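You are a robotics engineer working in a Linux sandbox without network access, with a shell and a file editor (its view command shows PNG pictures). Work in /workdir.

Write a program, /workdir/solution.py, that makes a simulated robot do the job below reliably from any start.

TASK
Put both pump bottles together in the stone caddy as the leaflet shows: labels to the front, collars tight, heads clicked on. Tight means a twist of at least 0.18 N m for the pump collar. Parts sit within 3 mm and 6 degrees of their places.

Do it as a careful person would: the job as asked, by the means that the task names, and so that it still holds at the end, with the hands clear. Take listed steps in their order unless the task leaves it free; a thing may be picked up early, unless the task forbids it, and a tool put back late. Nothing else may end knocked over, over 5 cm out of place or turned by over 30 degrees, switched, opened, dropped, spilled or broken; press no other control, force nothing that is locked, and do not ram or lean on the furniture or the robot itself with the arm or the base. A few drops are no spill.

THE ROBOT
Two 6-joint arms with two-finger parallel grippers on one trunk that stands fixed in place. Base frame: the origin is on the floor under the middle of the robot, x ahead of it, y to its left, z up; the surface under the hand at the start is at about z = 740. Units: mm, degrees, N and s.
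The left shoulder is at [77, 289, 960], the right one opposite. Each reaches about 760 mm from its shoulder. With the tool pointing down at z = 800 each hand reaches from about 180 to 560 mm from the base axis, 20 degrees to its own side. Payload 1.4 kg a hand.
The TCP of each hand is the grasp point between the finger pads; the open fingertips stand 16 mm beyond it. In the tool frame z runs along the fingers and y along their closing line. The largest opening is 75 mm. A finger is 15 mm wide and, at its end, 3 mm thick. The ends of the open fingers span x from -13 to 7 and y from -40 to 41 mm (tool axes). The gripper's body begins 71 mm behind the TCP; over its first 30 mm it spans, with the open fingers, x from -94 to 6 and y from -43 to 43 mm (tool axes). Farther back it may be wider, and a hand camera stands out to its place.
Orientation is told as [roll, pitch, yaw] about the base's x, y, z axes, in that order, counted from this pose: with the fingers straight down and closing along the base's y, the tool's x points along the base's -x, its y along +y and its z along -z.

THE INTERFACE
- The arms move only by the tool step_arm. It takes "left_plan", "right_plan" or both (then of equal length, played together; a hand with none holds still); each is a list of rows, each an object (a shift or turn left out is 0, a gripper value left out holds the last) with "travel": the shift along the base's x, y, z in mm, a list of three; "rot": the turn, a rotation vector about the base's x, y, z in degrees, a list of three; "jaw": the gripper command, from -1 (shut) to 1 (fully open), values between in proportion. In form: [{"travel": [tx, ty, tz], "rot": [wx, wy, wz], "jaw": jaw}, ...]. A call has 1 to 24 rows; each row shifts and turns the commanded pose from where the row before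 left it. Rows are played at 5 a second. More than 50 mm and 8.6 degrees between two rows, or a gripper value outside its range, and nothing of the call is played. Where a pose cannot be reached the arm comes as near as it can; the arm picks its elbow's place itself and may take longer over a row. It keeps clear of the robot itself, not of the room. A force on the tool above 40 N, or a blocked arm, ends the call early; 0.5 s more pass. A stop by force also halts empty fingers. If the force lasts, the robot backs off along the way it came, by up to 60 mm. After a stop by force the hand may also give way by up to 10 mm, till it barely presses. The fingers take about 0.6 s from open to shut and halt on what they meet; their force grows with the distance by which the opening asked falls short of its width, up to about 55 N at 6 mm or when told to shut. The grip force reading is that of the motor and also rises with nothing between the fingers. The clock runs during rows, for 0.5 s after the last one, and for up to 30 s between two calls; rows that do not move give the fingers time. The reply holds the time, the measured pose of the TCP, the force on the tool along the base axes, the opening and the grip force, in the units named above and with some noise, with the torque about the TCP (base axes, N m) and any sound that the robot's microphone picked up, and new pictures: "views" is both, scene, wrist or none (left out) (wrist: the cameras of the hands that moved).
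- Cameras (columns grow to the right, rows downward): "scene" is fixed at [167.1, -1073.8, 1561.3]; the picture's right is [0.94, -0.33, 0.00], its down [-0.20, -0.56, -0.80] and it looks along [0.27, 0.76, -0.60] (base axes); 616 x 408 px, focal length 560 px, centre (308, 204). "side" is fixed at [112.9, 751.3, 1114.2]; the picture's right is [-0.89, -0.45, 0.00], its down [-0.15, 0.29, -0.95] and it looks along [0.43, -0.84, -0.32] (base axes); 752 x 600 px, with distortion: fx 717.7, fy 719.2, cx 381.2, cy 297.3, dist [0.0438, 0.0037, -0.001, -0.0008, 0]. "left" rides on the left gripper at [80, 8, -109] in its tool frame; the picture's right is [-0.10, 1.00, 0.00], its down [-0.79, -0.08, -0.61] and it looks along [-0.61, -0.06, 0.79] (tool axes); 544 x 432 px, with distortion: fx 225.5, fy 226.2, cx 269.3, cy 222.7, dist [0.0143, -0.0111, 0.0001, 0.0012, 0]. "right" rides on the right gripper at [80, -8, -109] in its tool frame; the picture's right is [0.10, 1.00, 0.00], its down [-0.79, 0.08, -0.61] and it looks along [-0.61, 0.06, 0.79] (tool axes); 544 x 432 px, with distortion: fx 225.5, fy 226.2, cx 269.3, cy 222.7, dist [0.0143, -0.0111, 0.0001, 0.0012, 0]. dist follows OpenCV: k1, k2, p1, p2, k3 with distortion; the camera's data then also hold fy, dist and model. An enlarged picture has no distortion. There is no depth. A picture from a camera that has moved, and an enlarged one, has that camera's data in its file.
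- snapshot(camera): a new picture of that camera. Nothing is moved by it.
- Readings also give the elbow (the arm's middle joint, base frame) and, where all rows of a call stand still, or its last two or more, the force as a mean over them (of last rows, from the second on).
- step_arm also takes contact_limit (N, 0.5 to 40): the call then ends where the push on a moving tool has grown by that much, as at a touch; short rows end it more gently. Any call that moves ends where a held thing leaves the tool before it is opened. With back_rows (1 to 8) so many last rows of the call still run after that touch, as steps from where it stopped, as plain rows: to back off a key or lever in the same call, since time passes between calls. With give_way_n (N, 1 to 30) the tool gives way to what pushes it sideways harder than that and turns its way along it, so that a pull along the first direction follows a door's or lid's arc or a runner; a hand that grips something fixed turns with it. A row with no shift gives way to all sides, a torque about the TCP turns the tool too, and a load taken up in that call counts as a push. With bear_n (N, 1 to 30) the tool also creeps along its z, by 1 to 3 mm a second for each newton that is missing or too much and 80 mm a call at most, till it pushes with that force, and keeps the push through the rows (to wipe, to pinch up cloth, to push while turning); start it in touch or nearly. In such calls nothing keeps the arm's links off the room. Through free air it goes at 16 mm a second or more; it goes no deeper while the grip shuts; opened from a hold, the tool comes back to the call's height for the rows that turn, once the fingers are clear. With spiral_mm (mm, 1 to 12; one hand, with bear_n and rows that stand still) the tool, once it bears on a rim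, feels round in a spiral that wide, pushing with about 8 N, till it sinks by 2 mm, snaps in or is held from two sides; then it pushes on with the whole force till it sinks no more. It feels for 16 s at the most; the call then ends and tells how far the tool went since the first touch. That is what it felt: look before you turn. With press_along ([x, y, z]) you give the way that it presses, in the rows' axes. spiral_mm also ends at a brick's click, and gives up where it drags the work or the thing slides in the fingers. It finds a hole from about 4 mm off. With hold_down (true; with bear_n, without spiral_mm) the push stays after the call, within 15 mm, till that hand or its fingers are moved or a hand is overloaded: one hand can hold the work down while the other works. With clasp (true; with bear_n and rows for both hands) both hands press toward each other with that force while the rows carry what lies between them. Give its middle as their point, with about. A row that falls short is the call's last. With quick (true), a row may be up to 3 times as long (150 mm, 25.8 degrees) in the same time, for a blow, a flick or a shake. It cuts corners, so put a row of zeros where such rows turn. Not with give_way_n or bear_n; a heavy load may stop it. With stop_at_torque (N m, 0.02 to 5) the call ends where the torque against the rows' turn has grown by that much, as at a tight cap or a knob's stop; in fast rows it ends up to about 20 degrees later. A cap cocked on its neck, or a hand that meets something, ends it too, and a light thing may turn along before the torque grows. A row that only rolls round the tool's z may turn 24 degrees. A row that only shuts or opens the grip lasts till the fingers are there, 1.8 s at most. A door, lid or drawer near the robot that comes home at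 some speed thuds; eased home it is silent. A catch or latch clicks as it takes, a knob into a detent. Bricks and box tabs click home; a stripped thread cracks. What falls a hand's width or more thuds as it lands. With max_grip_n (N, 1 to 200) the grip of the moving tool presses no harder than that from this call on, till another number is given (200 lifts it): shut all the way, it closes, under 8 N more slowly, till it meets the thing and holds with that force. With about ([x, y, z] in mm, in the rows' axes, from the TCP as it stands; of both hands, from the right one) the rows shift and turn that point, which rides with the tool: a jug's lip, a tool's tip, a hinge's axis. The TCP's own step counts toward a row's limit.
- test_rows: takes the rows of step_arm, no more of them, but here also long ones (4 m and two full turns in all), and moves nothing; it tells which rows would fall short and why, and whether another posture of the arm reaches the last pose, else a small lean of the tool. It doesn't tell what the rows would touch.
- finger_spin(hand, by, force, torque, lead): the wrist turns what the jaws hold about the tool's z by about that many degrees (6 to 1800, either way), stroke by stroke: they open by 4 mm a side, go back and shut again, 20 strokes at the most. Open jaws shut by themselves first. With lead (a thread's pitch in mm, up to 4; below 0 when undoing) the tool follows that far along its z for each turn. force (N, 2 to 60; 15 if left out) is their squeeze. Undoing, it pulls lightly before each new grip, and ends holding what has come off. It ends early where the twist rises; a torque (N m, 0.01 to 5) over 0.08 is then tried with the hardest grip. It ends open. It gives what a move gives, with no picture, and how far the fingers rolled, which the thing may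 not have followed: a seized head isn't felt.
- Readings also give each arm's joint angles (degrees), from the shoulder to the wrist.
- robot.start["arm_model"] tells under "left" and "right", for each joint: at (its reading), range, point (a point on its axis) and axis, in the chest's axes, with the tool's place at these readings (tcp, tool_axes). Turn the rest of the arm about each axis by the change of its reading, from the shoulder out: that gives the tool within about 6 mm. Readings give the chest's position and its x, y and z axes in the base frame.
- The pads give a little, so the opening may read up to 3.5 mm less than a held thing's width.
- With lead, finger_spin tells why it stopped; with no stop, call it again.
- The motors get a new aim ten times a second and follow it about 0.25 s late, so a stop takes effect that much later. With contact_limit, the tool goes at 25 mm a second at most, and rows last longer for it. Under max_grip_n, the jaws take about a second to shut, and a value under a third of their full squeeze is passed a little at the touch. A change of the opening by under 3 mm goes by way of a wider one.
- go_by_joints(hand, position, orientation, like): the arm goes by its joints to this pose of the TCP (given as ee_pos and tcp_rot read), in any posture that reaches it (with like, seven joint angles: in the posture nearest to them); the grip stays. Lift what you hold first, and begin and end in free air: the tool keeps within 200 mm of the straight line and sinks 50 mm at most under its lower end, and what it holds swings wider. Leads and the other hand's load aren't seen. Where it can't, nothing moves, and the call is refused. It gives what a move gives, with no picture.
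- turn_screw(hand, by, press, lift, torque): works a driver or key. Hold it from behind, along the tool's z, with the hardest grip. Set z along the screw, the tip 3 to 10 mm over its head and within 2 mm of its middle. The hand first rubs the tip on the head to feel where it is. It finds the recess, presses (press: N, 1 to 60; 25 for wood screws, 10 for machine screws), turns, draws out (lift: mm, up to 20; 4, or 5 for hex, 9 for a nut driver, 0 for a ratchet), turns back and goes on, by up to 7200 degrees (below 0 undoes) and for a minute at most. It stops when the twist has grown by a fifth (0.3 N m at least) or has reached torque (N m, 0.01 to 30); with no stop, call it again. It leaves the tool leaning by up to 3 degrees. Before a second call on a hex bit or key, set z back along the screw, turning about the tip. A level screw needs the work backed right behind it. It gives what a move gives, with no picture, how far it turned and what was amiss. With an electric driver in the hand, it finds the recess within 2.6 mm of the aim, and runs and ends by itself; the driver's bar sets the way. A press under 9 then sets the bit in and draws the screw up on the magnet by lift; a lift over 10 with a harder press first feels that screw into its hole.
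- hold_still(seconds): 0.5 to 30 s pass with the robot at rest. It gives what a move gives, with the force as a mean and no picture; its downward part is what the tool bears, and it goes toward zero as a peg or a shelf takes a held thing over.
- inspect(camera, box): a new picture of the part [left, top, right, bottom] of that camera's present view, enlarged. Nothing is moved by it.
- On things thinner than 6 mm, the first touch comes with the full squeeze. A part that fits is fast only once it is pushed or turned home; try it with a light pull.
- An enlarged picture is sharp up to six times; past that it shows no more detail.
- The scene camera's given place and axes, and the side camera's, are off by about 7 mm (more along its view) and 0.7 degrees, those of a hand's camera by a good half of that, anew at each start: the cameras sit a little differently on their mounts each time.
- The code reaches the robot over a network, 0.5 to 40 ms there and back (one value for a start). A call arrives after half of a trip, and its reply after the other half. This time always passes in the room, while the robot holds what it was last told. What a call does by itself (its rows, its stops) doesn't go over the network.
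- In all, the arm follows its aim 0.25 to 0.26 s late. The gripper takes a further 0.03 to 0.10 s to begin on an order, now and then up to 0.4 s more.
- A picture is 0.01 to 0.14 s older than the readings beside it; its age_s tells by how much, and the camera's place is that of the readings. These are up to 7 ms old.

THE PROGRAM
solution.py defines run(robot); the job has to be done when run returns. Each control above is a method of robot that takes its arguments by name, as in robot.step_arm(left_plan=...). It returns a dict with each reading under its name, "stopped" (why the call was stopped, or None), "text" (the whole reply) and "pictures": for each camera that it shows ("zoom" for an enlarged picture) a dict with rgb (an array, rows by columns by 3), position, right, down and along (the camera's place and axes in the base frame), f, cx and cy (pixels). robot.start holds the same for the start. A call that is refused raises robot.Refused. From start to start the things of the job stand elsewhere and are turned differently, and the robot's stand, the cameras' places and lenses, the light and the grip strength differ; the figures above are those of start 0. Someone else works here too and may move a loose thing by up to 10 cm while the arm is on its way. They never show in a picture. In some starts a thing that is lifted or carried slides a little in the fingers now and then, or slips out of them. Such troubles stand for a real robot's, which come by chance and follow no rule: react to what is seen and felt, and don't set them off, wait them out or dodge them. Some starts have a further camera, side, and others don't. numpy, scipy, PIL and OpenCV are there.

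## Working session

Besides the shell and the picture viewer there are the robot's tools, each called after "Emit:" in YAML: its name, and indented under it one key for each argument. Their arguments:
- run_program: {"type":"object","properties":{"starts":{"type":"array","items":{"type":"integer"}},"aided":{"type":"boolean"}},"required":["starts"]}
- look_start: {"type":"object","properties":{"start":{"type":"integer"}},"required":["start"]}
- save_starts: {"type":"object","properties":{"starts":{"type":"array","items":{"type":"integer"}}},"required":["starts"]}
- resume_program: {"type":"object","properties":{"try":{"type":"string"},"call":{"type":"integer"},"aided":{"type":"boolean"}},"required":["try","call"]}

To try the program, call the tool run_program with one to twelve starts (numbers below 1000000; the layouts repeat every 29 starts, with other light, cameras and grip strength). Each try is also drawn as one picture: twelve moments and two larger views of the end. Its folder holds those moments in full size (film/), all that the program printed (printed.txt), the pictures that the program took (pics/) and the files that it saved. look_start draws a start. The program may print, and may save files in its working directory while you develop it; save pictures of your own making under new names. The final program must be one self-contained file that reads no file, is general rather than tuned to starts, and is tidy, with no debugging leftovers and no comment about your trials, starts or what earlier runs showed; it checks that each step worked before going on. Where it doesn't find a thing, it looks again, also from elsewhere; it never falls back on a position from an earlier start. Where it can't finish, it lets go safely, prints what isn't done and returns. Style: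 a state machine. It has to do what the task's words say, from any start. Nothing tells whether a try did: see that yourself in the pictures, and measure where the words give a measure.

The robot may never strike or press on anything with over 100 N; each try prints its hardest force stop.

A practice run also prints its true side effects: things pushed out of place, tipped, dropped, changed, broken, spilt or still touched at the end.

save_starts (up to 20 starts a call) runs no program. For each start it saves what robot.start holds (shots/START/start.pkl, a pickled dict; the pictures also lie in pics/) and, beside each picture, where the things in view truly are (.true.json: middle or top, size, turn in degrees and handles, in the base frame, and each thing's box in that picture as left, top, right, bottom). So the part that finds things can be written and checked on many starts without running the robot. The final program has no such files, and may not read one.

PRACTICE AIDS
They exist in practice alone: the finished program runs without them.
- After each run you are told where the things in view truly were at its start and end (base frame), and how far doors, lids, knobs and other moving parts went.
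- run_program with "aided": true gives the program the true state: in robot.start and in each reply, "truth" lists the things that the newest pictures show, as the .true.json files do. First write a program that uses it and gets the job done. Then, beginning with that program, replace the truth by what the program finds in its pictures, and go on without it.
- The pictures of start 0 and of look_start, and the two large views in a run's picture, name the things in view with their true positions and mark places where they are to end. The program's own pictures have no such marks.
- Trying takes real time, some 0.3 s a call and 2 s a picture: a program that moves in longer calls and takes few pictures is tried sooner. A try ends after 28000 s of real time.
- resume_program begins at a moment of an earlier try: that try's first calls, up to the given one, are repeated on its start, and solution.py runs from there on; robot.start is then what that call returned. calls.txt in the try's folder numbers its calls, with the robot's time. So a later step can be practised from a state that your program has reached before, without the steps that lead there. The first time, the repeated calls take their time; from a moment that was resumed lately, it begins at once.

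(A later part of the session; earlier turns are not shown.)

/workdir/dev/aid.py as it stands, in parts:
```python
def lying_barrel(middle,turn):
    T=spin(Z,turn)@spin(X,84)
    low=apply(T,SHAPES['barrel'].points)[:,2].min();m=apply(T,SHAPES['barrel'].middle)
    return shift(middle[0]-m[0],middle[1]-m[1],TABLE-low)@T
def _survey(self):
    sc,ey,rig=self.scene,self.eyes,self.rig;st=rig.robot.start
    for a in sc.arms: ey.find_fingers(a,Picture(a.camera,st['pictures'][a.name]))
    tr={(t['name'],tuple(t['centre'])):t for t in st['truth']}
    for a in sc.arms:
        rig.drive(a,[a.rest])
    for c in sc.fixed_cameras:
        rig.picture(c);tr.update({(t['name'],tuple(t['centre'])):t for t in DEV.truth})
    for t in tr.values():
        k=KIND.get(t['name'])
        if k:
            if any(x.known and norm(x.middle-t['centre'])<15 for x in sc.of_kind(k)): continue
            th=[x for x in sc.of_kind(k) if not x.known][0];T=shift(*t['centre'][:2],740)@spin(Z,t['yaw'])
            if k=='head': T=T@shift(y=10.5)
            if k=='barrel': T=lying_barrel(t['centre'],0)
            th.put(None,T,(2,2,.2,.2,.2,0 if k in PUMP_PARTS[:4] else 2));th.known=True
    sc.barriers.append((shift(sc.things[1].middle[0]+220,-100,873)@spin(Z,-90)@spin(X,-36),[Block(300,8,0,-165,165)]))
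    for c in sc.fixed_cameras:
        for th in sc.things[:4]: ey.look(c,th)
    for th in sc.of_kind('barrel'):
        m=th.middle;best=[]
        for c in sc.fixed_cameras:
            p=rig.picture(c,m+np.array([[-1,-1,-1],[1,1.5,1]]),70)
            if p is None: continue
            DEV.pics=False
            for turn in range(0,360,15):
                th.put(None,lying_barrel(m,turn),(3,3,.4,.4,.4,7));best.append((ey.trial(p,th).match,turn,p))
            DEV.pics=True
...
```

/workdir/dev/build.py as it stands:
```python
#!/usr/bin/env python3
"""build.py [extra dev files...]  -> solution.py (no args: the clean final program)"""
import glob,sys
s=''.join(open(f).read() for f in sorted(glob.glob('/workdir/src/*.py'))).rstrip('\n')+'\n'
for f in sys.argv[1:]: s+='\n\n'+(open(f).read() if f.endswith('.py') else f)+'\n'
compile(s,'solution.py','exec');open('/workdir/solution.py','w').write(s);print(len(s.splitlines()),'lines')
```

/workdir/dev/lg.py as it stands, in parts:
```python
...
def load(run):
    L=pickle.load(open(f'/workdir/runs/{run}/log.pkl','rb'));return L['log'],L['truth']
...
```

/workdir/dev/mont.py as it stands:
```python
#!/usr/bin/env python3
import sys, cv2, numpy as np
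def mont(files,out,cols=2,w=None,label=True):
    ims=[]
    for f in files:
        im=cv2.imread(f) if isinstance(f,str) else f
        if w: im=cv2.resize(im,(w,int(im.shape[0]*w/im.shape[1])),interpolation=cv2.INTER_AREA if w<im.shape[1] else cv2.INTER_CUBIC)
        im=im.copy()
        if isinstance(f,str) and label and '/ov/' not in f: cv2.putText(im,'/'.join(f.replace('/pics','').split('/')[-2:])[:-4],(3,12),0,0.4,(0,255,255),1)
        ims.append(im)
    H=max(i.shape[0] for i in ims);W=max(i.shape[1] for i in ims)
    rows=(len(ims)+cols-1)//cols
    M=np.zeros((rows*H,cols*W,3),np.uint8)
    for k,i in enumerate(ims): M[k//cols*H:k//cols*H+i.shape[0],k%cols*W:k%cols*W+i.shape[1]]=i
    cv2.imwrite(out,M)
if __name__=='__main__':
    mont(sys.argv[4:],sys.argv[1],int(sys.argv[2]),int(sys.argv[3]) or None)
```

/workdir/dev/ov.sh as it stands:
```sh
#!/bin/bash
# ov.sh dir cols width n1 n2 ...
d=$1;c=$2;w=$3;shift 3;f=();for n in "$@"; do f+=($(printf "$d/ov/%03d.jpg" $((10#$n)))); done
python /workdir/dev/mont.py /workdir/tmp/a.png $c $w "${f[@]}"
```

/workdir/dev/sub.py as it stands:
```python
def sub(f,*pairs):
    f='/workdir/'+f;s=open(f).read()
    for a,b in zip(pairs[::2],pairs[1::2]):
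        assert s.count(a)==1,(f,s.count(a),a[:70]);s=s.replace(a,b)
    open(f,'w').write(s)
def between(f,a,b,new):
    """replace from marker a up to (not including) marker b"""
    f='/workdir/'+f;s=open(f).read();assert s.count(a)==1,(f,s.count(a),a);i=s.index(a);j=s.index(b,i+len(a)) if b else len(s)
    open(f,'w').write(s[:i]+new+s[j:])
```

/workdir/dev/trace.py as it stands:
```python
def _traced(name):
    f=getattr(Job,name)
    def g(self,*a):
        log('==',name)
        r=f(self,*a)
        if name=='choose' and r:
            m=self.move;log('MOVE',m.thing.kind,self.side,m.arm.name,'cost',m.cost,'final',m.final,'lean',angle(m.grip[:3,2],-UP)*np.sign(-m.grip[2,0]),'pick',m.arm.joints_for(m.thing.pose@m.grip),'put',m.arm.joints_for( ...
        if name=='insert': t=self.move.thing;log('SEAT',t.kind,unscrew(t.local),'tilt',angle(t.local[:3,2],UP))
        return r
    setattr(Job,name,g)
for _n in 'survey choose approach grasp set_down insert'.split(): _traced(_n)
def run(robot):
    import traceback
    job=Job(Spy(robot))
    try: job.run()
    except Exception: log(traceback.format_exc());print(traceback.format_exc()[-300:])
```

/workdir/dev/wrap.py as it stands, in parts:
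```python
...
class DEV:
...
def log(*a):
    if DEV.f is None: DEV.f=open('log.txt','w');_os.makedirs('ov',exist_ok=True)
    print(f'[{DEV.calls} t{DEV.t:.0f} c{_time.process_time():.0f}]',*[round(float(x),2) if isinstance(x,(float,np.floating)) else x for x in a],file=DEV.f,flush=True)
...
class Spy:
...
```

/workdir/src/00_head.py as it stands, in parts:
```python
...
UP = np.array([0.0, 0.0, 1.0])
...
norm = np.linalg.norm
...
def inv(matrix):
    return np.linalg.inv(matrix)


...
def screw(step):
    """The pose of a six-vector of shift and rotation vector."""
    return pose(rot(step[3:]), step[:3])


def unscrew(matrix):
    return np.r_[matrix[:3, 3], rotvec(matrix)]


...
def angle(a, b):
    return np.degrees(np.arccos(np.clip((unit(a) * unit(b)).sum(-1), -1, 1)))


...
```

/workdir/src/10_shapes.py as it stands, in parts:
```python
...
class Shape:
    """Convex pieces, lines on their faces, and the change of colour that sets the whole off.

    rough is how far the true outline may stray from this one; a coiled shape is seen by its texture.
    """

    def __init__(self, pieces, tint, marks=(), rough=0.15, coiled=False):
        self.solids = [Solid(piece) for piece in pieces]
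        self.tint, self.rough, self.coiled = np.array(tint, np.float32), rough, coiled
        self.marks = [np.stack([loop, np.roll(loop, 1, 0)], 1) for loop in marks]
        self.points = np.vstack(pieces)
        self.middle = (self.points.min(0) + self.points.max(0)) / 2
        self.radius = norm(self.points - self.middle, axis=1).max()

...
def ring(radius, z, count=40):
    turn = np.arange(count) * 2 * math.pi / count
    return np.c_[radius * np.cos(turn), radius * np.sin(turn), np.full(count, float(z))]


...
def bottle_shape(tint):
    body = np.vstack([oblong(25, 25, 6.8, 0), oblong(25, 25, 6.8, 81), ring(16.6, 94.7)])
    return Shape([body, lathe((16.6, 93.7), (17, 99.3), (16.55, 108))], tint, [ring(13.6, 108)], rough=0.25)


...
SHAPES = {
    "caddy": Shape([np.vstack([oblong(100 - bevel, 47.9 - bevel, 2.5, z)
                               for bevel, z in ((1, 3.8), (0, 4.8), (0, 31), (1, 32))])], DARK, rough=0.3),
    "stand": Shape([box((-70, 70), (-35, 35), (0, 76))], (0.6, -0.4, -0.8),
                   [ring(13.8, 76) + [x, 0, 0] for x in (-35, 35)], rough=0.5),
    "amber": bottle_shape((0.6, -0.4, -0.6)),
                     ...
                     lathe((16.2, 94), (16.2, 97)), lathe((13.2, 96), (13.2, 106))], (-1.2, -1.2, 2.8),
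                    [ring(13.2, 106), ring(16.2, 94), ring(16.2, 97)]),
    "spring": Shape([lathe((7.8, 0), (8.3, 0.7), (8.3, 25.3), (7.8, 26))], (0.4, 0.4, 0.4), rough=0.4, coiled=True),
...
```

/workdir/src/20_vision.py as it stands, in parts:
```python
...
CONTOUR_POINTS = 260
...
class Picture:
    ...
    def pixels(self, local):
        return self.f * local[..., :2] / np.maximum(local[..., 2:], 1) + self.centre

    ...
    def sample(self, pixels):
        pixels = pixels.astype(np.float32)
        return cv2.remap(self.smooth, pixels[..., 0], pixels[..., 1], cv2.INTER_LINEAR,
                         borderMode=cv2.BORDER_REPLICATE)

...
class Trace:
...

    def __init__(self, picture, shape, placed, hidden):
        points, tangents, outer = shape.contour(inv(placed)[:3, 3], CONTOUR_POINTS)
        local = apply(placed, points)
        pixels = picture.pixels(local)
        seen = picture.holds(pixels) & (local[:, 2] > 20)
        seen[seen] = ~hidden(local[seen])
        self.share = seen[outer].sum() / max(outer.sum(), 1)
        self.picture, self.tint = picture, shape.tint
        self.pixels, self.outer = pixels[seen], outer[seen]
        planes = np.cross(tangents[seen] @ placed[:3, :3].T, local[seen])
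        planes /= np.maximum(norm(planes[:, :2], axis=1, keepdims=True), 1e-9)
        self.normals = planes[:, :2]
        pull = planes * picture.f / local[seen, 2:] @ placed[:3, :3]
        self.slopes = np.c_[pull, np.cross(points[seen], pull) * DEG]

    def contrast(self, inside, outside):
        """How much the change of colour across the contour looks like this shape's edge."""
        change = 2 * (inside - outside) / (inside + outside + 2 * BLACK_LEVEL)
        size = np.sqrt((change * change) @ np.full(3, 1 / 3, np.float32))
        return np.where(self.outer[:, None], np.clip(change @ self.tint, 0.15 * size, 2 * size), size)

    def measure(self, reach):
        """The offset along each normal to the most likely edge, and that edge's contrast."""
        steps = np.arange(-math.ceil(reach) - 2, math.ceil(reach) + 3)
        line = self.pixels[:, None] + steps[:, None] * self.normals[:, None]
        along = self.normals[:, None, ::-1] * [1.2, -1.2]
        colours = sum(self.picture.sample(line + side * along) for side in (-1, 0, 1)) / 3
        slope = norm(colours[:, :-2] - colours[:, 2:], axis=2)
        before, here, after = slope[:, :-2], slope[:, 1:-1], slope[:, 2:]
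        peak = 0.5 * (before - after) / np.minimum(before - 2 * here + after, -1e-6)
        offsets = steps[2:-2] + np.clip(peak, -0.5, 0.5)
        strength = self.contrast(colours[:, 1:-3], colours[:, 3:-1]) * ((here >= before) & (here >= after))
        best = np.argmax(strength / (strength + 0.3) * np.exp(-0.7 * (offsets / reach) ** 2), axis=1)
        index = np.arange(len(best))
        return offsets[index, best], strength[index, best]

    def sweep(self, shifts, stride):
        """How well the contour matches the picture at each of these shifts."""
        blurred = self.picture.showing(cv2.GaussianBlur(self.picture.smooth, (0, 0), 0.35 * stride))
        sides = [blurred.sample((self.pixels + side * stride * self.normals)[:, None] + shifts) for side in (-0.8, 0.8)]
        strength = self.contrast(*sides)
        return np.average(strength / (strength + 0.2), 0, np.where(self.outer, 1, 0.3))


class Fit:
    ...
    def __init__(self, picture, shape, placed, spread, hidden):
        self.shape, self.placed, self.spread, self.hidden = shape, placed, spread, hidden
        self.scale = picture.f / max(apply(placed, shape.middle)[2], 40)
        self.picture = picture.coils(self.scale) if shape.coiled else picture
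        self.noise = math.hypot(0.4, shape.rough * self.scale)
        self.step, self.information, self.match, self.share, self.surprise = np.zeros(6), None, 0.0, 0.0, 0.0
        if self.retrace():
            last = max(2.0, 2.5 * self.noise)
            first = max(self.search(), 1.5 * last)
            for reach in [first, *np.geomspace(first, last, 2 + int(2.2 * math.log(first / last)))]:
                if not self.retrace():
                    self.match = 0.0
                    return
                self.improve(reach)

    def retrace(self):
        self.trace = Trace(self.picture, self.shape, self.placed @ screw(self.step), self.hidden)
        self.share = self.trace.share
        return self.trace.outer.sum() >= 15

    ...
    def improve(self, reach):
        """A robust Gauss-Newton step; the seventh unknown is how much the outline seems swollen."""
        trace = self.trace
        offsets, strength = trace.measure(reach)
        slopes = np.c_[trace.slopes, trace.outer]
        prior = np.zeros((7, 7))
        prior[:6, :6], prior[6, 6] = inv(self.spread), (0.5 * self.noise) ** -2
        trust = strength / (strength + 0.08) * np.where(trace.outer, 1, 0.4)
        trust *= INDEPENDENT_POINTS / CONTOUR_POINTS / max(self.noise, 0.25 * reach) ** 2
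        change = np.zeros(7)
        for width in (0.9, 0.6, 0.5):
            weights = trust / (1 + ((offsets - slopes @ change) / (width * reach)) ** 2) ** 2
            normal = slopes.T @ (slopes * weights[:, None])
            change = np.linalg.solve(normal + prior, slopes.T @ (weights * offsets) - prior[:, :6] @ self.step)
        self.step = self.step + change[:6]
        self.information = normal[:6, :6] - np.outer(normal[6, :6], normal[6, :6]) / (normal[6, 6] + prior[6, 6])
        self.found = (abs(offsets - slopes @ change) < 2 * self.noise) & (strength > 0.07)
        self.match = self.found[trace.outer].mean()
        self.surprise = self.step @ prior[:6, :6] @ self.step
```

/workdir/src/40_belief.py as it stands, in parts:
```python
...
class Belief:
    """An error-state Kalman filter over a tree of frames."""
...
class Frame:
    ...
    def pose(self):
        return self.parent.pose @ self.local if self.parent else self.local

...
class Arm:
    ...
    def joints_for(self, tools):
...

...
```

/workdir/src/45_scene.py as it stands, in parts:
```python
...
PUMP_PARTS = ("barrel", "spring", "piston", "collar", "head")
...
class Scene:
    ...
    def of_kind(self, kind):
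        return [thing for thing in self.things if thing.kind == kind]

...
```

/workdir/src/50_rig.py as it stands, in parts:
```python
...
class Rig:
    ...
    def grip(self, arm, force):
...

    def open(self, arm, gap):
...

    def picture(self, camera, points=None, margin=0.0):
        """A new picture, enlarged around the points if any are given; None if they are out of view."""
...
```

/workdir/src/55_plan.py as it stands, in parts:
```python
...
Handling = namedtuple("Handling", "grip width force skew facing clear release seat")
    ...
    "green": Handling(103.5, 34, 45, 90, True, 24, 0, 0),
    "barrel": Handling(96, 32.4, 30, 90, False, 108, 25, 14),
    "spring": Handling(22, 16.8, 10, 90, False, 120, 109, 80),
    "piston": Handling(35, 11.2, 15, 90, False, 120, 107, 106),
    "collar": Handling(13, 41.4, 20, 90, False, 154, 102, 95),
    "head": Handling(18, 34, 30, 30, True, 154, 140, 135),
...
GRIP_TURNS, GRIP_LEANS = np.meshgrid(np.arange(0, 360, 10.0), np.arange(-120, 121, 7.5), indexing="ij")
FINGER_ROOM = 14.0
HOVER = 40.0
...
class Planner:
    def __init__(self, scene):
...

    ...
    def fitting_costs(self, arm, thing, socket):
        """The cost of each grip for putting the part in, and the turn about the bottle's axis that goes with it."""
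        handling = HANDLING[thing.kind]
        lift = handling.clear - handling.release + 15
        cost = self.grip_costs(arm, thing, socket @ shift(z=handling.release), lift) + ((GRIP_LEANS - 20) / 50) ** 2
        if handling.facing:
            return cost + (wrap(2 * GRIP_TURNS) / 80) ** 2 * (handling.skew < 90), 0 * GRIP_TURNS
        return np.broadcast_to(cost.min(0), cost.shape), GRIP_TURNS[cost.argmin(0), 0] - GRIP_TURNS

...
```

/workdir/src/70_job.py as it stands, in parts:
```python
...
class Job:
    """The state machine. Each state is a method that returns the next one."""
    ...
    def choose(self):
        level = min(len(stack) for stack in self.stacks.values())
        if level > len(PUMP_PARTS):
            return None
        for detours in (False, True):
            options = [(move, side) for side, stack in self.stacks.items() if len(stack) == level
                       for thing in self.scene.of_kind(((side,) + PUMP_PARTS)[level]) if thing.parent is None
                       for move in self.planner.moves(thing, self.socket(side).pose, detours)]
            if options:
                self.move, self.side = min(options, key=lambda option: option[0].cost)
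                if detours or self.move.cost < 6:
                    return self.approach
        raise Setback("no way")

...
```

View /workdir/tmp/a.png

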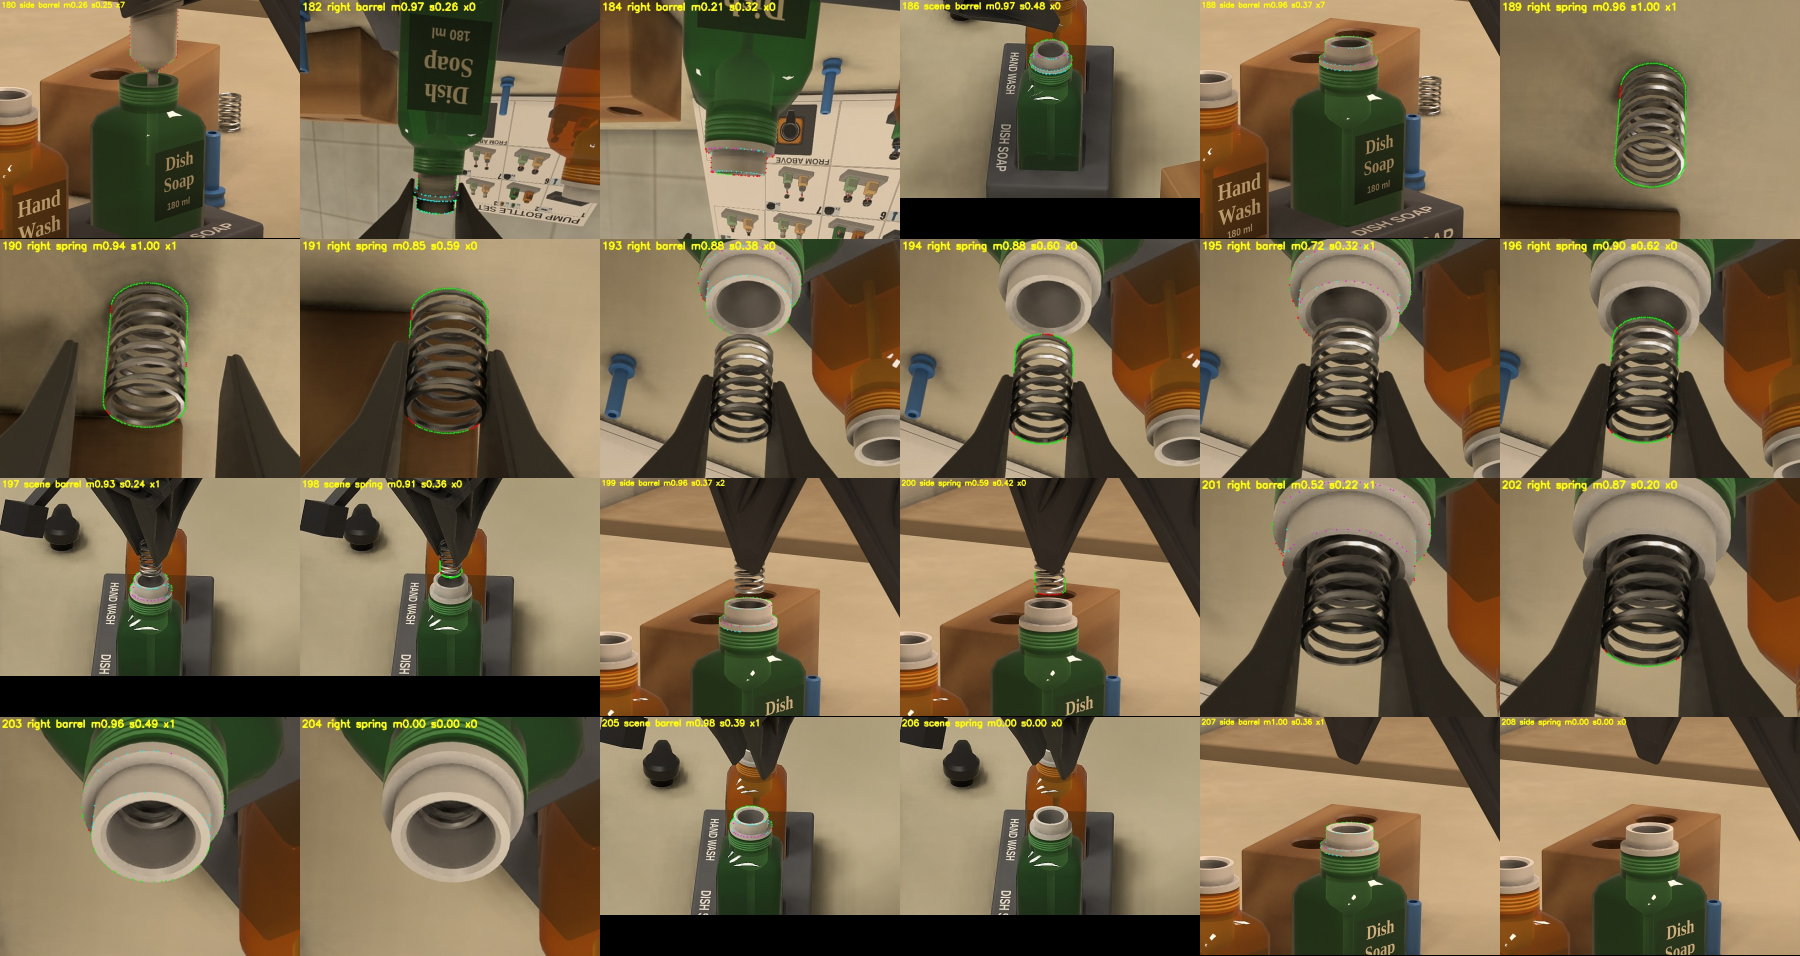

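```bash
cd /workdir; grep -c leaflet runs/007_start0/log.txt; grep -l leaflet shots/*/pics/*.true.json | wc -l; export PYTHONPATH=/workdir/dev; python - <<'E'
from sub import *
sub('dev/aid.py',"middle[0]+220,-100","middle[0]+295,-100")
sub('src/10_shapes.py',"[ring(13.2, 106), ring(16.2, 94), ring(16.2, 97)])","[ring(10.2, 106), ring(13.2, 106), ring(16.2, 94), ring(16.2, 97)])")
sub('src/20_vision.py',"def __init__(self, picture, shape, placed, hidden):","def __init__(self, picture, shape, placed, hidden, count):","inv(placed)[:3, 3], CONTOUR_POINTS)","inv(placed)[:3, 3], count)",
"self.placed @ screw(self.step), self.hidden)","self.placed @ screw(self.step), self.hidden, self.count)",
"        if self.retrace():\n","        self.count = CONTOUR_POINTS\n        self.retrace()\n        self.count = int(CONTOUR_POINTS * np.clip(0.7 * CONTOUR_POINTS / (len(self.trace.outer) + 1), 1, 4))\n        if self.retrace():\n",
"INDEPENDENT_POINTS / CONTOUR_POINTS /","INDEPENDENT_POINTS / math.sqrt(CONTOUR_POINTS * self.count) /")
sub('src/55_plan.py',"120, 109, 80)","120, 109, 82)","120, 107, 106)","120, 109, 108)","154, 102, 95)","156, 104, 95)")
sub('src/70_job.py',"if level > len(PUMP_PARTS):","if level > len(PUMP_PARTS) - 1:")
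E
python dev/build.py dev/wrap.py dev/aid.py dev/trace.py
```

```text
0
4
1401 lines
```

Emit:
run_program:
  starts: [0]
  aided: true

```text
start 0: the program ran to its end; ended at 232 s after 264 calls; force stops 0; side effects: none; picture: runs/011_start0/film.png
truly, at the start (base frame, mm): stone caddy middle [503.0, -45.0, 756.0], turned -111.0 degrees; hand wash bottle middle [620.0, 161.0, 794.0], turned -94.0 degrees; pump barrel middle [330.0, -395.0, 751.0], turned -19.0 degrees; pump spring middle [547.0, -380.0, 753.0], turned 36.0 degrees; pump piston middle [497.0, -222.0, 764.0], turned 51.0 degrees; dish soap bottle middle [575.0, 246.0, 794.0], turned -108.0 degrees; pump barrel middle [344.0, -174.0, 752.0], turned 158.0 degrees; pump spring middle [696.0, -201.0, 753.0], turned -99.0 degrees; pump piston middle [694.0, -71.0, 764.0], turned 157.0 degrees; pump collar middle [323.0, 46.0, 755.0], turned -71.0 degrees; pump head middle [487.0, 177.0, 752.0], turned 162.0 degrees; pump collar middle [380.0, 134.0, 755.0], turned -58.0 degrees; pump head middle [388.0, 331.0, 752.0], turned -85.0 degrees; pump stand middle [572.0, -265.0, 778.0], turned -90.0 degrees
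truly, at the end (base frame, mm): stone caddy middle [503.0, -45.0, 756.0], turned -111.0 degrees; hand wash bottle middle [522.0, 4.0, 802.0], turned -111.0 degrees; pump barrel middle [664.0, -14.0, 751.0], turned -156.0 degrees; pump spring middle [522.0, 2.0, 766.0], turned 19.0 degrees; pump piston middle [484.0, -94.0, 880.0], turned 10.0 degrees; dish soap bottle middle [484.0, -94.0, 802.0], turned -111.0 degrees; pump barrel middle [484.0, -94.0, 815.0], turned -179.0 degrees; pump spring middle [484.0, -95.0, 843.0], turned -4.0 degrees; pump piston middle [531.0, -8.0, 803.0], turned 119.0 degrees; pump collar middle [484.0, -94.0, 864.0], turned -40.0 degrees; pump head middle [487.0, 177.0, 752.0], turned 162.0 degrees; pump collar middle [522.0, 4.0, 864.0], turned -81.0 degrees; pump head middle [388.0, 331.0, 752.0], turned -85.0 degrees; pump stand middle [573.0, -264.0, 778.0], turned -90.0 degrees; leaflet middle [870.0, -63.0, 873.0], turned -93.0 degrees
```

```bash
cd /workdir; dev/L 011_start0 "MOVE|SEAT|STOP|Setback|Error|grip_n" | tail -18
```

```text
[119 t105 c7] MOVE spring amber right cost 1.58 final True lean 30.0 pick [-12.3 43.9 95.8 11.6 -13. -20.7] put [36.9 57.1 67.8 28.9 18.5 38.3]
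[126 t113 c7] right 1 rows [0 0 0] {'max_grip_n': 10} -> [ 540. -382.7 772.1] F [-0.3 -0.2 1.4] T [0.02, 0.02, -0.04] gap 16.4 10.5 
[143 t128 c8] SEAT spring [ 0. 0. 82. 0. 0. 130.] tilt 0.0
[143 t128 c8] MOVE spring green right cost 2.22 final True lean 45.0 pick [13.2 69.7 51.6 16.5 22.9 28.3] put [ 15.9 41.4 102.4 11.1 -38.3 -50.6]
[150 t136 c8] right 1 rows [0 0 0] {'max_grip_n': 10} -> [ 690.4 -195.4 771.7] F [1.5 0.6 0.2] T [0.02, 0.04, 0.0] gap 16.1 10.6 
[167 t148 c9] SEAT spring [ 0. 0. 82. 0. 0. 110.] tilt 0.0
[167 t148 c9] MOVE piston green right cost 2.27 final True lean 15.0 pick [ 9.6 44.8 86.8 42. -13.7 -66.6] put [26.1 47.1 80.6 36.3 -2.8 -8.6]
[174 t155 c10] right 1 rows [0 0 0] {'max_grip_n': 15} -> [ 492.8 -224. 782.6] F [-0.5 -0.4 -0.2] T [-0.02, 0.01, 0.0] gap 9.9 21.6 
[191 t166 c10] SEAT piston [ -0.5 -0.1 108. 0.3 0.1 120.2] tilt 0.25
[191 t166 c10] MOVE piston amber right cost 2.52 final True lean 52.5 pick [18.7 68.5 57.4 0.2 -6.1 -0.7] put [ 39.6 45.3 100.6 -15.7 24.1 24.3]
[201 t177 c11] right 1 rows [0 0 0] {'max_grip_n': 15} -> [688.6 -70.1 789.8] F [4.4 1.6 0.1] T [-0.02, 0.03, 0.0] gap 9.8 24.5 
[217 t188 c12] SEAT piston [ 0. 0. 108. -0. -0. -110.] tilt 0.0
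[217 t188 c12] MOVE collar green right cost 2.62 final True lean 15.0 pick [53.8 44.3 93.5 29.4 10.8 48. ] put [26.2 49.5 81.9 32.8 -2.8 -8.4]
[224 t195 c12] right 1 rows [0 0 0] {'max_grip_n': 20} -> [316.5 53.7 764.9] F [ 0.3 0.6 -0.5] T [-0.01, 0.01, -0.01] gap 41.2 16.1 
[241 t210 c13] SEAT collar [ -0.4 -0.1 102. 0.4 0.1 70.2] tilt 0.39
[241 t210 c13] MOVE collar amber right cost 3.0 final True lean 30.0 pick [55.3 52.9 80.7 14.9 6.7 16. ] put [35.1 55.1 74.3 20. 8. 18.4]
[248 t219 c13] right 1 rows [0 0 0] {'max_grip_n': 20} -> [372.3 139.1 767.7] F [ 0.3 1.3 -0.5] T [0.01, 0.02, 0.0] gap 40.9 16.1 
[264 t232 c14] SEAT collar [ -0.1 0.2 101.7 0.2 0.1 30. ] tilt 0.18
```

```bash
cd /workdir; W=190 dev/L 011_start0 | awk '/MOVE barrel/{n++} n>=1&&/MOVE spring/{exit} n>=1' | grep -E "barrel|rows" | grep -v "fit.*\(scene\|side\)" | tail -26;  dev/L 011_start0 "fit .*right barrel" | head -14 | awk '{print $5}' | xargs dev/ov.sh runs/011_start0 7 260
```

```text
[97 t86 c6] fit 169 right barrel m0.99 s0.97 x11 step [-0.2 0.4 -5.7 -0.1 -0.8 -0.3] scale 3.1
[97 t86 c6] barrel at [ 342.9 -174.1 752.1] tilt 83.8 yaw 157.9 TRUE d=[-3.1 0.9 1.1] tilt 84 yaw 158.0
[98 t87 c6] right 2 rows [ -0.5 -6.6 -10.1] -> [ 356.5 -131.4 795.1] F [-0.5 -0.8 2.4] T [0.0, 0.03, 0.04] gap 46.3 0.1 
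[99 t88 c6] right 3 rows [ -0. -0. -30.7] -> [ 356.8 -132. 763.9] F [-2.3 -1.8 0.8] T [-0.03, 0.04, 0.02] gap 46.3 0.1 
[100 t88 c6] fit 170 right barrel m0.93 s1.00 x1 step [ 0.2 -0.1 0.4 -0. -0.2 0. ] scale 3.2
[100 t88 c6] barrel at [ 342.9 -174. 752.1] tilt 83.8 yaw 157.9 TRUE d=[-3.1 1. 1.1] tilt 84 yaw 158.0
[101 t88 c6] right 1 rows [ 0. 0.5 -0.1] -> [ 356.9 -132. 764. ] F [-1.7 -0.8 1.7] T [-0.03, -0.02, 0.02] gap 46.3 0.1 
[102 t90 c6] right 1 rows [0 0 0] {'max_grip_n': 30} -> [ 356.6 -131.1 763.2] F [ 1.9 1.2 -1.3] T [0.01, 0.01, -0.03] gap 30.9 27.2 
[103 t92 c6] right 4 rows [-0.1 -0.2 40.2] -> [ 356.4 -132. 802.7] F [ 1.8 0.8 -1.8] T [-0.01, -0.03, 0.0] gap 30.9 26.7 
[104 t92 c6] fit 171 right barrel m0.68 s0.94 x0 step [-0.8 0.3 -0.5 -0. 0.5 -0.1] scale 3.0
[104 t92 c6] barrel at [ 342.4 -174.3 791.3] tilt 83.9 yaw 158.3 TRUE d=[-2.6 0.7 0.3] tilt 84 yaw 159.0
[105 t96 c6] right 22 rows [123.8 33.3 173.7] -> [480.3 -97.2 977.8] F [-0.7 -0.7 0.9] T [-0.02, 0.0, -0.04] gap 30.9 27.0 
[106 t96 c7] fit 174 right barrel m0.39 s0.93 x0 step [-0.1 0.4 -0.1 0.2 0.1 0. ] scale 3.3
[107 t98 c7] right 2 rows [ -0.1 -0.7 -10.9] -> [479.6 -98.5 965.3] F [ 3.1 -0.1 0.1] T [-0.03, 0.06, 0.0] gap 30.9 26.7 
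[108 t99 c7] right 5 rows [ 0.7 -0.6 -59.8] -> [480.2 -99.9 906.6] F [0.1 1.4 1. ] T [-0.03, 0.06, -0.02] gap 30.9 26.2 
[109 t99 c7] fit 176 right barrel m0.45 s0.53 x0 step [-0. 0.1 -0. 0.1 0.1 0. ] scale 2.7
[111 t99 c7] barrel at [485.8 -92.3 858.6] tilt 1.1 yaw 169.2 TRUE d=[0.8 0.7 0.6] tilt 1 yaw 180.0
[112 t100 c7] right 1 rows [-2.2 -2.8 -0.5] -> [ 478.6 -102.7 906.5] F [0.1 1.6 1.4] T [-0.07, 0.02, -0.03] gap 30.9 26.5 
[113 t103 c7] right 13 rows [ -0.2 -0. -30.3] -> [ 478.2 -101.7 876.5] F [0.8 0.4 1.5] T [-0.03, 0.0, -0.01] gap 30.9 26.7 
[114 t103 c7] fit 182 right barrel m0.60 s0.25 x0 step [-0. 0.1 0. -0.1 0.1 -0. ] scale 3.1
[115 t104 c7] right 1 rows [0 0 0] -> [ 478.3 -101.8 875.6] F [0.3 0.3 0.8] T [0.0, 0.0, 0.0] gap 43.0 0.1 
[116 t105 c7] right 4 rows [-0.1 0. 40. ] -> [ 477.9 -101.7 914. ] F [-0.3 -0.1 -1.5] T [-0.02, -0.03, 0.01] gap 43.0 0.0 
[117 t105 c7] fit 184 right barrel m0.87 s0.38 x0 step [-0. -0.8 0.7 -0.8 0. -0. ] scale 4.3
[117 t105 c7] barrel at [484.2 -94.1 816.8] tilt 0.5 yaw 169.5 TRUE d=[ 0.2 -0.1 1.8] tilt 0 yaw -179.0
[119 t105 c7] barrel at [484.5 -93.8 816. ] tilt 0.5 yaw 169.4 TRUE d=[0.5 0.2 1. ] tilt 0 yaw -179.0
[119 t105 c7] SEAT barrel [ -0.7 -0.1 14.3 -0.2 0.2 -80. ] tilt 0.25
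```

View /workdir/tmp/a.png

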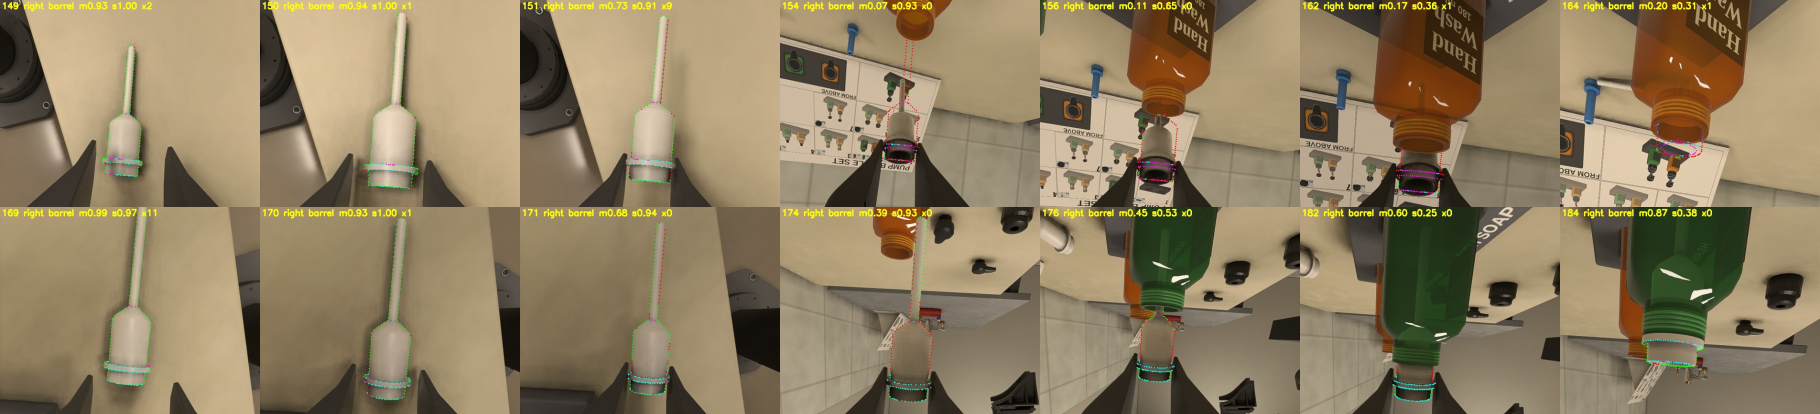

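```bash
cd /workdir; W=190 dev/L 011_start0 | awk '/MOVE barrel/{n++} n>=2{exit} n>=1' | grep -E "barrel at|rows|MOVE" | head -20; python - <<'E'
import glob,json
for f in sorted(glob.glob('/workdir/runs/011_start0/pics/*'))[:6]: print(f)
E
```

```text
[69 t53 c5] MOVE barrel amber right cost 2.34 final True lean 52.5 pick [-50.7 42.4 114.2 39.3 -27.1 59.5] put [38.7 38.4 96.9 -4.4 22.9 22.9]
[70 t57 c5] left 14 rows [-246.3 420.2 108.7] -> [ 235. 330.4 1002.7] F [1.6 1.4 1.8] T [0.0, -0.01, 0.06] gap 44.9 0.1 
[71 t60 c5] right 15 rows [ 82.4 -111.1 -198.5] -> [ 316.8 -442.2 802.8] F [-1.8 2.6 0.6] T [-0.01, 0.0, 0.04] gap 45.9 0.0 
[72 t60 c5] barrel at [ 329.6 -394.3 751.9] tilt 83.8 yaw -20.3 TRUE d=[-0.4 0.7 0.9] tilt 84 yaw -19.0
[73 t61 c5] right 2 rows [ -8.3 -4.7 -12.4] -> [ 309.9 -446.4 792.2] F [1.6 0.1 0.1] T [0.04, 0.0, 0.02] gap 45.9 0.1 
[74 t62 c5] right 3 rows [ -0.6 -0.3 -30.7] -> [ 309.2 -447.1 761.4] F [-1.5 1.6 1.6] T [0.02, -0.01, -0.01] gap 45.9 0.1 
[75 t62 c6] barrel at [ 329.6 -394.3 751.9] tilt 83.8 yaw -20.3 TRUE d=[-0.4 0.7 0.9] tilt 84 yaw -19.0
[76 t63 c6] right 1 rows [ 0.5 -0.1 -0.1] -> [ 309.6 -447.7 760.4] F [ 1.9 -1.7 -2.1] T [0.01, -0.07, 0.01] gap 45.9 0.1 
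[77 t65 c6] right 1 rows [0 0 0] {'max_grip_n': 30} -> [ 309.7 -448.2 760.1] F [ 1.1 -1.7 -0.2] T [0.08, 0.0, -0.01] gap 31.3 26.9 
[78 t66 c6] right 4 rows [ 0.3 0.3 40.2] -> [ 310. -447.1 799. ] F [ 0.1 -1.5 -2.1] T [-0.01, -0.07, -0.03] gap 31.3 26.8 
[79 t66 c6] barrel at [ 330.3 -393.6 790.7] tilt 84.4 yaw -21.0 TRUE d=[0.3 0.4 0.7] tilt 84 yaw -21.0
[80 t71 c6] right 24 rows [273.7 301.7 221.8] -> [ 583. -144.1 1022.9] F [ 3.3 -0.1 0.8] T [0.02, 0.1, 0.0] gap 30.9 27.5 
[81 t73 c6] right 6 rows [-65.1 150.4 -41.3] -> [517.7 5.8 979.1] F [1.4 0.4 1.3] T [0.0, 0.11, 0.02] gap 30.9 28.1 
[83 t74 c6] right 1 rows [-1. 2.2 -6.3] -> [517. 7.5 973.4] F [0.9 1.3 1.2] T [-0.02, 0.03, -0.02] gap 30.9 27.4 
[84 t76 c6] right 5 rows [ -0.4 0.3 -60. ] -> [516. 7.8 915.4] F [0.9 0.2 2.2] T [-0.04, 0.04, 0.0] gap 30.9 27.6 
[88 t76 c6] right 1 rows [ 0.8 1.2 -1.3] -> [517. 8.4 913.5] F [-3.1 -1.5 -1. ] T [0.0, 0.0, 0.05] gap 30.9 27.4 
[89 t80 c6] right 13 rows [ -0.1 0.6 -30.4] -> [520.9 11.2 888.6] F [-0.3 0. 1.7] T [0.01, 0.0, 0.01] gap 30.9 27.5 
[91 t80 c6] right 1 rows [0 0 0] -> [520. 10.5 886.6] F [-2.5 -1.2 0.9] T [0.04, -0.05, -0.04] gap 43.1 0.0 | heard: thud
[92 t82 c6] right 4 rows [-0.1 -0.4 40.2] -> [517.6 9. 922.3] F [-3.1 -2.3 -1.7] T [0.02, -0.04, 0.0] gap 43.1 0.0 
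[94 t82 c6] barrel at [521.8 4.2 806.2] tilt 0.6 yaw 99.1 TRUE d=[-142.2 18.2 55.2] tilt 83 yaw -156.0
/workdir/runs/011_start0/pics/000_left.json
/workdir/runs/011_start0/pics/000_left.png
/workdir/runs/011_start0/pics/000_right.json
/workdir/runs/011_start0/pics/000_right.png
/workdir/runs/011_start0/pics/000_scene.json
/workdir/runs/011_start0/pics/000_scene.png
```

```bash
cd /workdir; cat > dev/state.py <<'E'
def _names():
    g=globals();d={k:v for k,v in g.items() if isinstance(v,type) and v.__module__==Belief.__module__}
    d.update({'shape:'+k:v for k,v in SHAPES.items()});return d
def dump_state(obj,path):
    ids={id(v):k for k,v in _names().items()}
    class P(_pickle.Pickler):
        def persistent_id(s,o):
            if isinstance(o,Spy): return 'robot'
            if isinstance(o,dict) and 'pictures' in o: return 'reply'
            return ids.get(id(o))
    P(open(path,'wb')).dump(obj)
def load_state(path,robot=None):
    d=_names();d['robot']=robot;d['reply']=robot and robot.start
    class U(_pickle.Unpickler):
        def persistent_load(s,k): return d[k]
    return U(open(path,'rb')).load()
E
cat > dev/trace.py <<'E'
def _traced(name):
    f=getattr(Job,name)
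    def g(self,*a):
        log('==',name);_os.makedirs('st',exist_ok=True);dump_state(self,f'st/{DEV.calls}_{name}.pkl')
        r=f(self,*a)
        if name=='choose' and r and self.move:
            m=self.move;log('MOVE',m.thing.kind,self.side,m.arm.name,'cost',m.cost,'final',m.final,'lean',angle(m.grip[:3,2],-UP)*np.sign(-m.grip[2,0]),'pick',m.arm.joints_for(m.thing.pose@m.grip),'put',m.arm.joints_for(m.goal@m.grip))
        if name=='insert': t=self.move.thing;log('SEAT',t.kind,unscrew(t.local),'tilt',angle(t.local[:3,2],UP))
        return r
    g.__name__=name;setattr(Job,name,g)
for _n in 'survey choose approach grasp set_down insert'.split(): _traced(_n)
def run(robot):
    import traceback
    job=Job(Spy(robot))
    try: job.run()
    except Exception: log(traceback.format_exc());print(traceback.format_exc()[-200:])
E
python dev/build.py dev/wrap.py dev/state.py dev/aid.py dev/trace.py
```

```text
1420 lines
```

Emit:
run_program:
  starts: [9]
  aided: true

```text
start 9: the program ran to its end; ended at 68 s after 81 calls; force stops 0; side effects: none; picture: runs/012_start9/film.png
truly, at the start (base frame, mm): stone caddy middle [514.0, -137.0, 756.0], turned -94.0 degrees; hand wash bottle middle [650.0, 68.0, 794.0], turned -49.0 degrees; pump barrel middle [505.0, -426.0, 752.0], turned -121.0 degrees; pump spring middle [363.0, -125.0, 753.0], turned 5.0 degrees; pump piston middle [628.0, -188.0, 764.0], turned -141.0 degrees; dish soap bottle middle [555.0, 156.0, 794.0], turned -70.0 degrees; pump barrel middle [369.0, -391.0, 751.0], turned 18.0 degrees; pump spring middle [599.0, -109.0, 753.0], turned -177.0 degrees; pump piston middle [412.0, -158.0, 764.0], turned -42.0 degrees; pump collar middle [401.0, 7.0, 755.0],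 turned -54.0 degrees; pump head middle [474.0, 189.0, 752.0], turned -157.0 degrees; pump collar middle [440.0, 105.0, 755.0], turned -50.0 degrees; pump head middle [579.0, 287.0, 752.0], turned -84.0 degrees; pump stand middle [622.0, -365.0, 778.0], turned -90.0 degrees
truly, at the end (base frame, mm): stone caddy middle [514.0, -137.0, 756.0], turned -94.0 degrees; hand wash bottle middle [518.0, -84.0, 802.0], turned -94.0 degrees; pump barrel middle [505.0, -426.0, 752.0], turned -121.0 degrees; pump spring middle [363.0, -125.0, 753.0], turned 5.0 degrees; pump piston middle [628.0, -188.0, 764.0], turned -141.0 degrees; dish soap bottle middle [510.0, -189.0, 802.0], turned -95.0 degrees; pump barrel middle [369.0, -391.0, 751.0], turned 18.0 degrees; pump spring middle [599.0, -109.0, 753.0], turned -177.0 degrees; pump piston middle [412.0, -158.0, 764.0], turned -42.0 degrees; pump collar middle [401.0, 7.0, 755.0], turned -54.0 degrees; pump head middle [474.0, 189.0, 752.0], turned -157.0 degrees; pump collar middle [440.0, 105.0, 755.0], turned -50.0 degrees; pump head middle [579.0, 287.0, 752.0], turned -84.0 degrees; pump stand middle [622.0, -365.0, 778.0], turned -90.0 degrees; leaflet middle [830.0, -130.0, 873.0], turned -95.0 degrees
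 line 1193, in run
    state = state()
  File "solution.py", line 1408, in g
    r=f(self,*a)
  File "solution.py", line 1223, in approach
    raise Setback("not there")
<run_path>.Setback: not there
```

```bash
cd /workdir; dev/L 012_start9 "MOVE|SEAT|STOP|Setback|Error|heard" | tail -24
```

```text
[21 t13 c4] MOVE amber amber left cost 2.06 final True lean 45.0 pick [-22.7 55.6 60.7 15.7 -2. -4. ] put [-36.8 48.7 71.2 15.4 19.2 18.5]
[51 t38 c5] SEAT amber [ 0.1 -0. 0.8 0.1 -0. -1.6] tilt 0.15
[51 t38 c5] MOVE green green left cost 2.25 final True lean 52.5 pick [-18.5 28. 115.7 -19.6 -6.8 -6.5] put [-50.6 59.4 56.4 9.2 -13. -11.2]
[78 t62 c6] SEAT green [ 0.4 -0.5 2.8 0.3 0.5 -1.5] tilt 0.54
[78 t62 c7] MOVE barrel green right cost 2.72 final True lean -37.5 pick [-10.2 32.3 134.5 -32.4 13.4 15.6] put [ 31.1 44.2 86.9 45.2 36.1 -92.7]
 raise Setback("not there")
<run_path>.Setback: not there
```

```bash
cd /workdir; dev/L 012_start9 "barrel at|fit.*right barrel" | tail -4; dev/L 012_start9 "fit .* barrel" | tail -2 | awk '{print $5}' | xargs dev/ov.sh runs/012_start9 3 500
```

```text
[14 t3 c3] barrel at [ 505.1 -426.2 751.8] tilt 84.0 yaw -120.0 TRUE d=[ 0.1 -0.2 -0.2] tilt 84 yaw -121.0
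[81 t68 c7] fit 149 right barrel m0.54 s1.00 x2 step [ 4.4 5.2 -0.5 0.3 -0.3 0.3] scale 4.1
```

View /workdir/tmp/a.png

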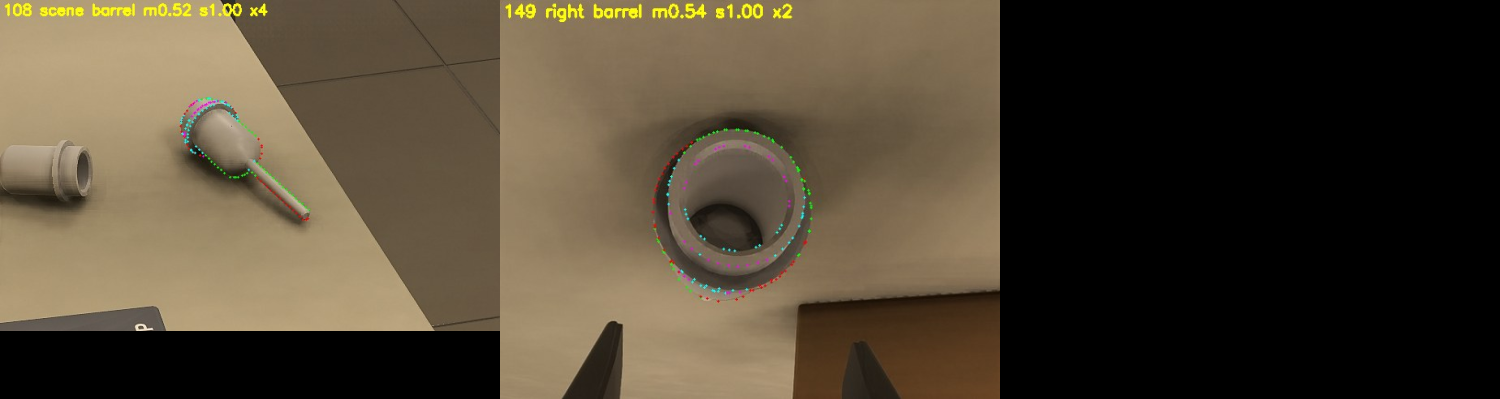

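```bash
cd /workdir; export PYTHONPATH=/workdir/dev; python - <<'E'
from sub import *
between('src/20_vision.py',"    def measure(self","    def sweep(",'''    def measure(self, reach):
        """The offset along each normal to the most likely edge, and that edge's contrast."""
        steps = np.arange(-math.ceil(reach) - 2, math.ceil(reach) + 3)
        line = self.pixels[:, None] + steps[:, None] * self.normals[:, None]
        along = self.normals[:, None, ::-1] * [1.3, -1.3]
        colours = sum(self.picture.sample(line + side * along) for side in (-1.5, -0.5, 0.5, 1.5)) / 4
        slope = norm(colours[:, :-2] - colours[:, 2:], axis=2)
        before, here, after = slope[:, :-2], slope[:, 1:-1], slope[:, 2:]
        peak = 0.5 * (before - after) / np.minimum(before - 2 * here + after, -1e-6)
        offsets = steps[2:-2] + np.clip(peak, -0.5, 0.5)
        strength = self.contrast(colours[:, :-4], colours[:, 4:]) * ((here >= before) & (here >= after))
        best = np.argmax(strength / (strength + 0.3) * np.exp(-0.7 * (offsets / reach) ** 2), axis=1)
        index = np.arange(len(best))
        return offsets[index, best], strength[index, best]

''')
sub('src/20_vision.py',"np.clip(change @ self.tint, 0.15 * size, 2 * size)","np.clip(change @ self.shape.tint, self.shape.either * size, 2 * size)","self.picture, self.tint = picture, shape.tint","self.picture, self.shape = picture, shape","(strength > 0.07)","(strength > 0.05)")
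sub('src/10_shapes.py',"rough=0.15, coiled=False):","rough=0.15, either=0.2, coiled=False):","self.tint, self.rough, self.coiled = np.array(tint, np.float32), rough, coiled","self.tint, self.rough, self.either, self.coiled = np.array(tint, np.float32), rough, either, coiled",
"ring(16.2, 94), ring(16.2, 97)])","ring(16.2, 94), ring(16.2, 97)], either=0.8)","[ring(13.6, 108)], rough=0.25)","[ring(13.6, 108)], rough=0.25, either=0.5)",
"    rough is how far the true outline may stray from this one; a coiled shape is seen by its texture.","    rough is how far the true outline may stray from this one, and either how much an edge counts whose\n    colours change the other way. A coiled shape is seen by its texture.")
sub('src/55_plan.py',"+ ((GRIP_LEANS - 20) / 50) ** 2","+ POOR_VIEW","FINGER_ROOM = 14.0","POOR_VIEW = ((GRIP_LEANS - 20) / 50) ** 2 + 4 * np.exp(-((GRIP_LEANS + 33) / 18) ** 2)\nFINGER_ROOM = 14.0",'Handling(96, 32.4, 30,','Handling(96, 32.4, 50,',"156, 104, 95)","156, 101, 101.5)")
between('dev/aid.py',"    for th in sc.of_kind('barrel'):","    for a in sc.arms:\n        b=","")
sub('dev/aid.py',"lying_barrel(t['centre'],0)","lying_barrel(t['centre'],t['yaw'])")
E
python dev/build.py dev/wrap.py dev/state.py dev/aid.py dev/trace.py
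```

```text
1412 lines
```

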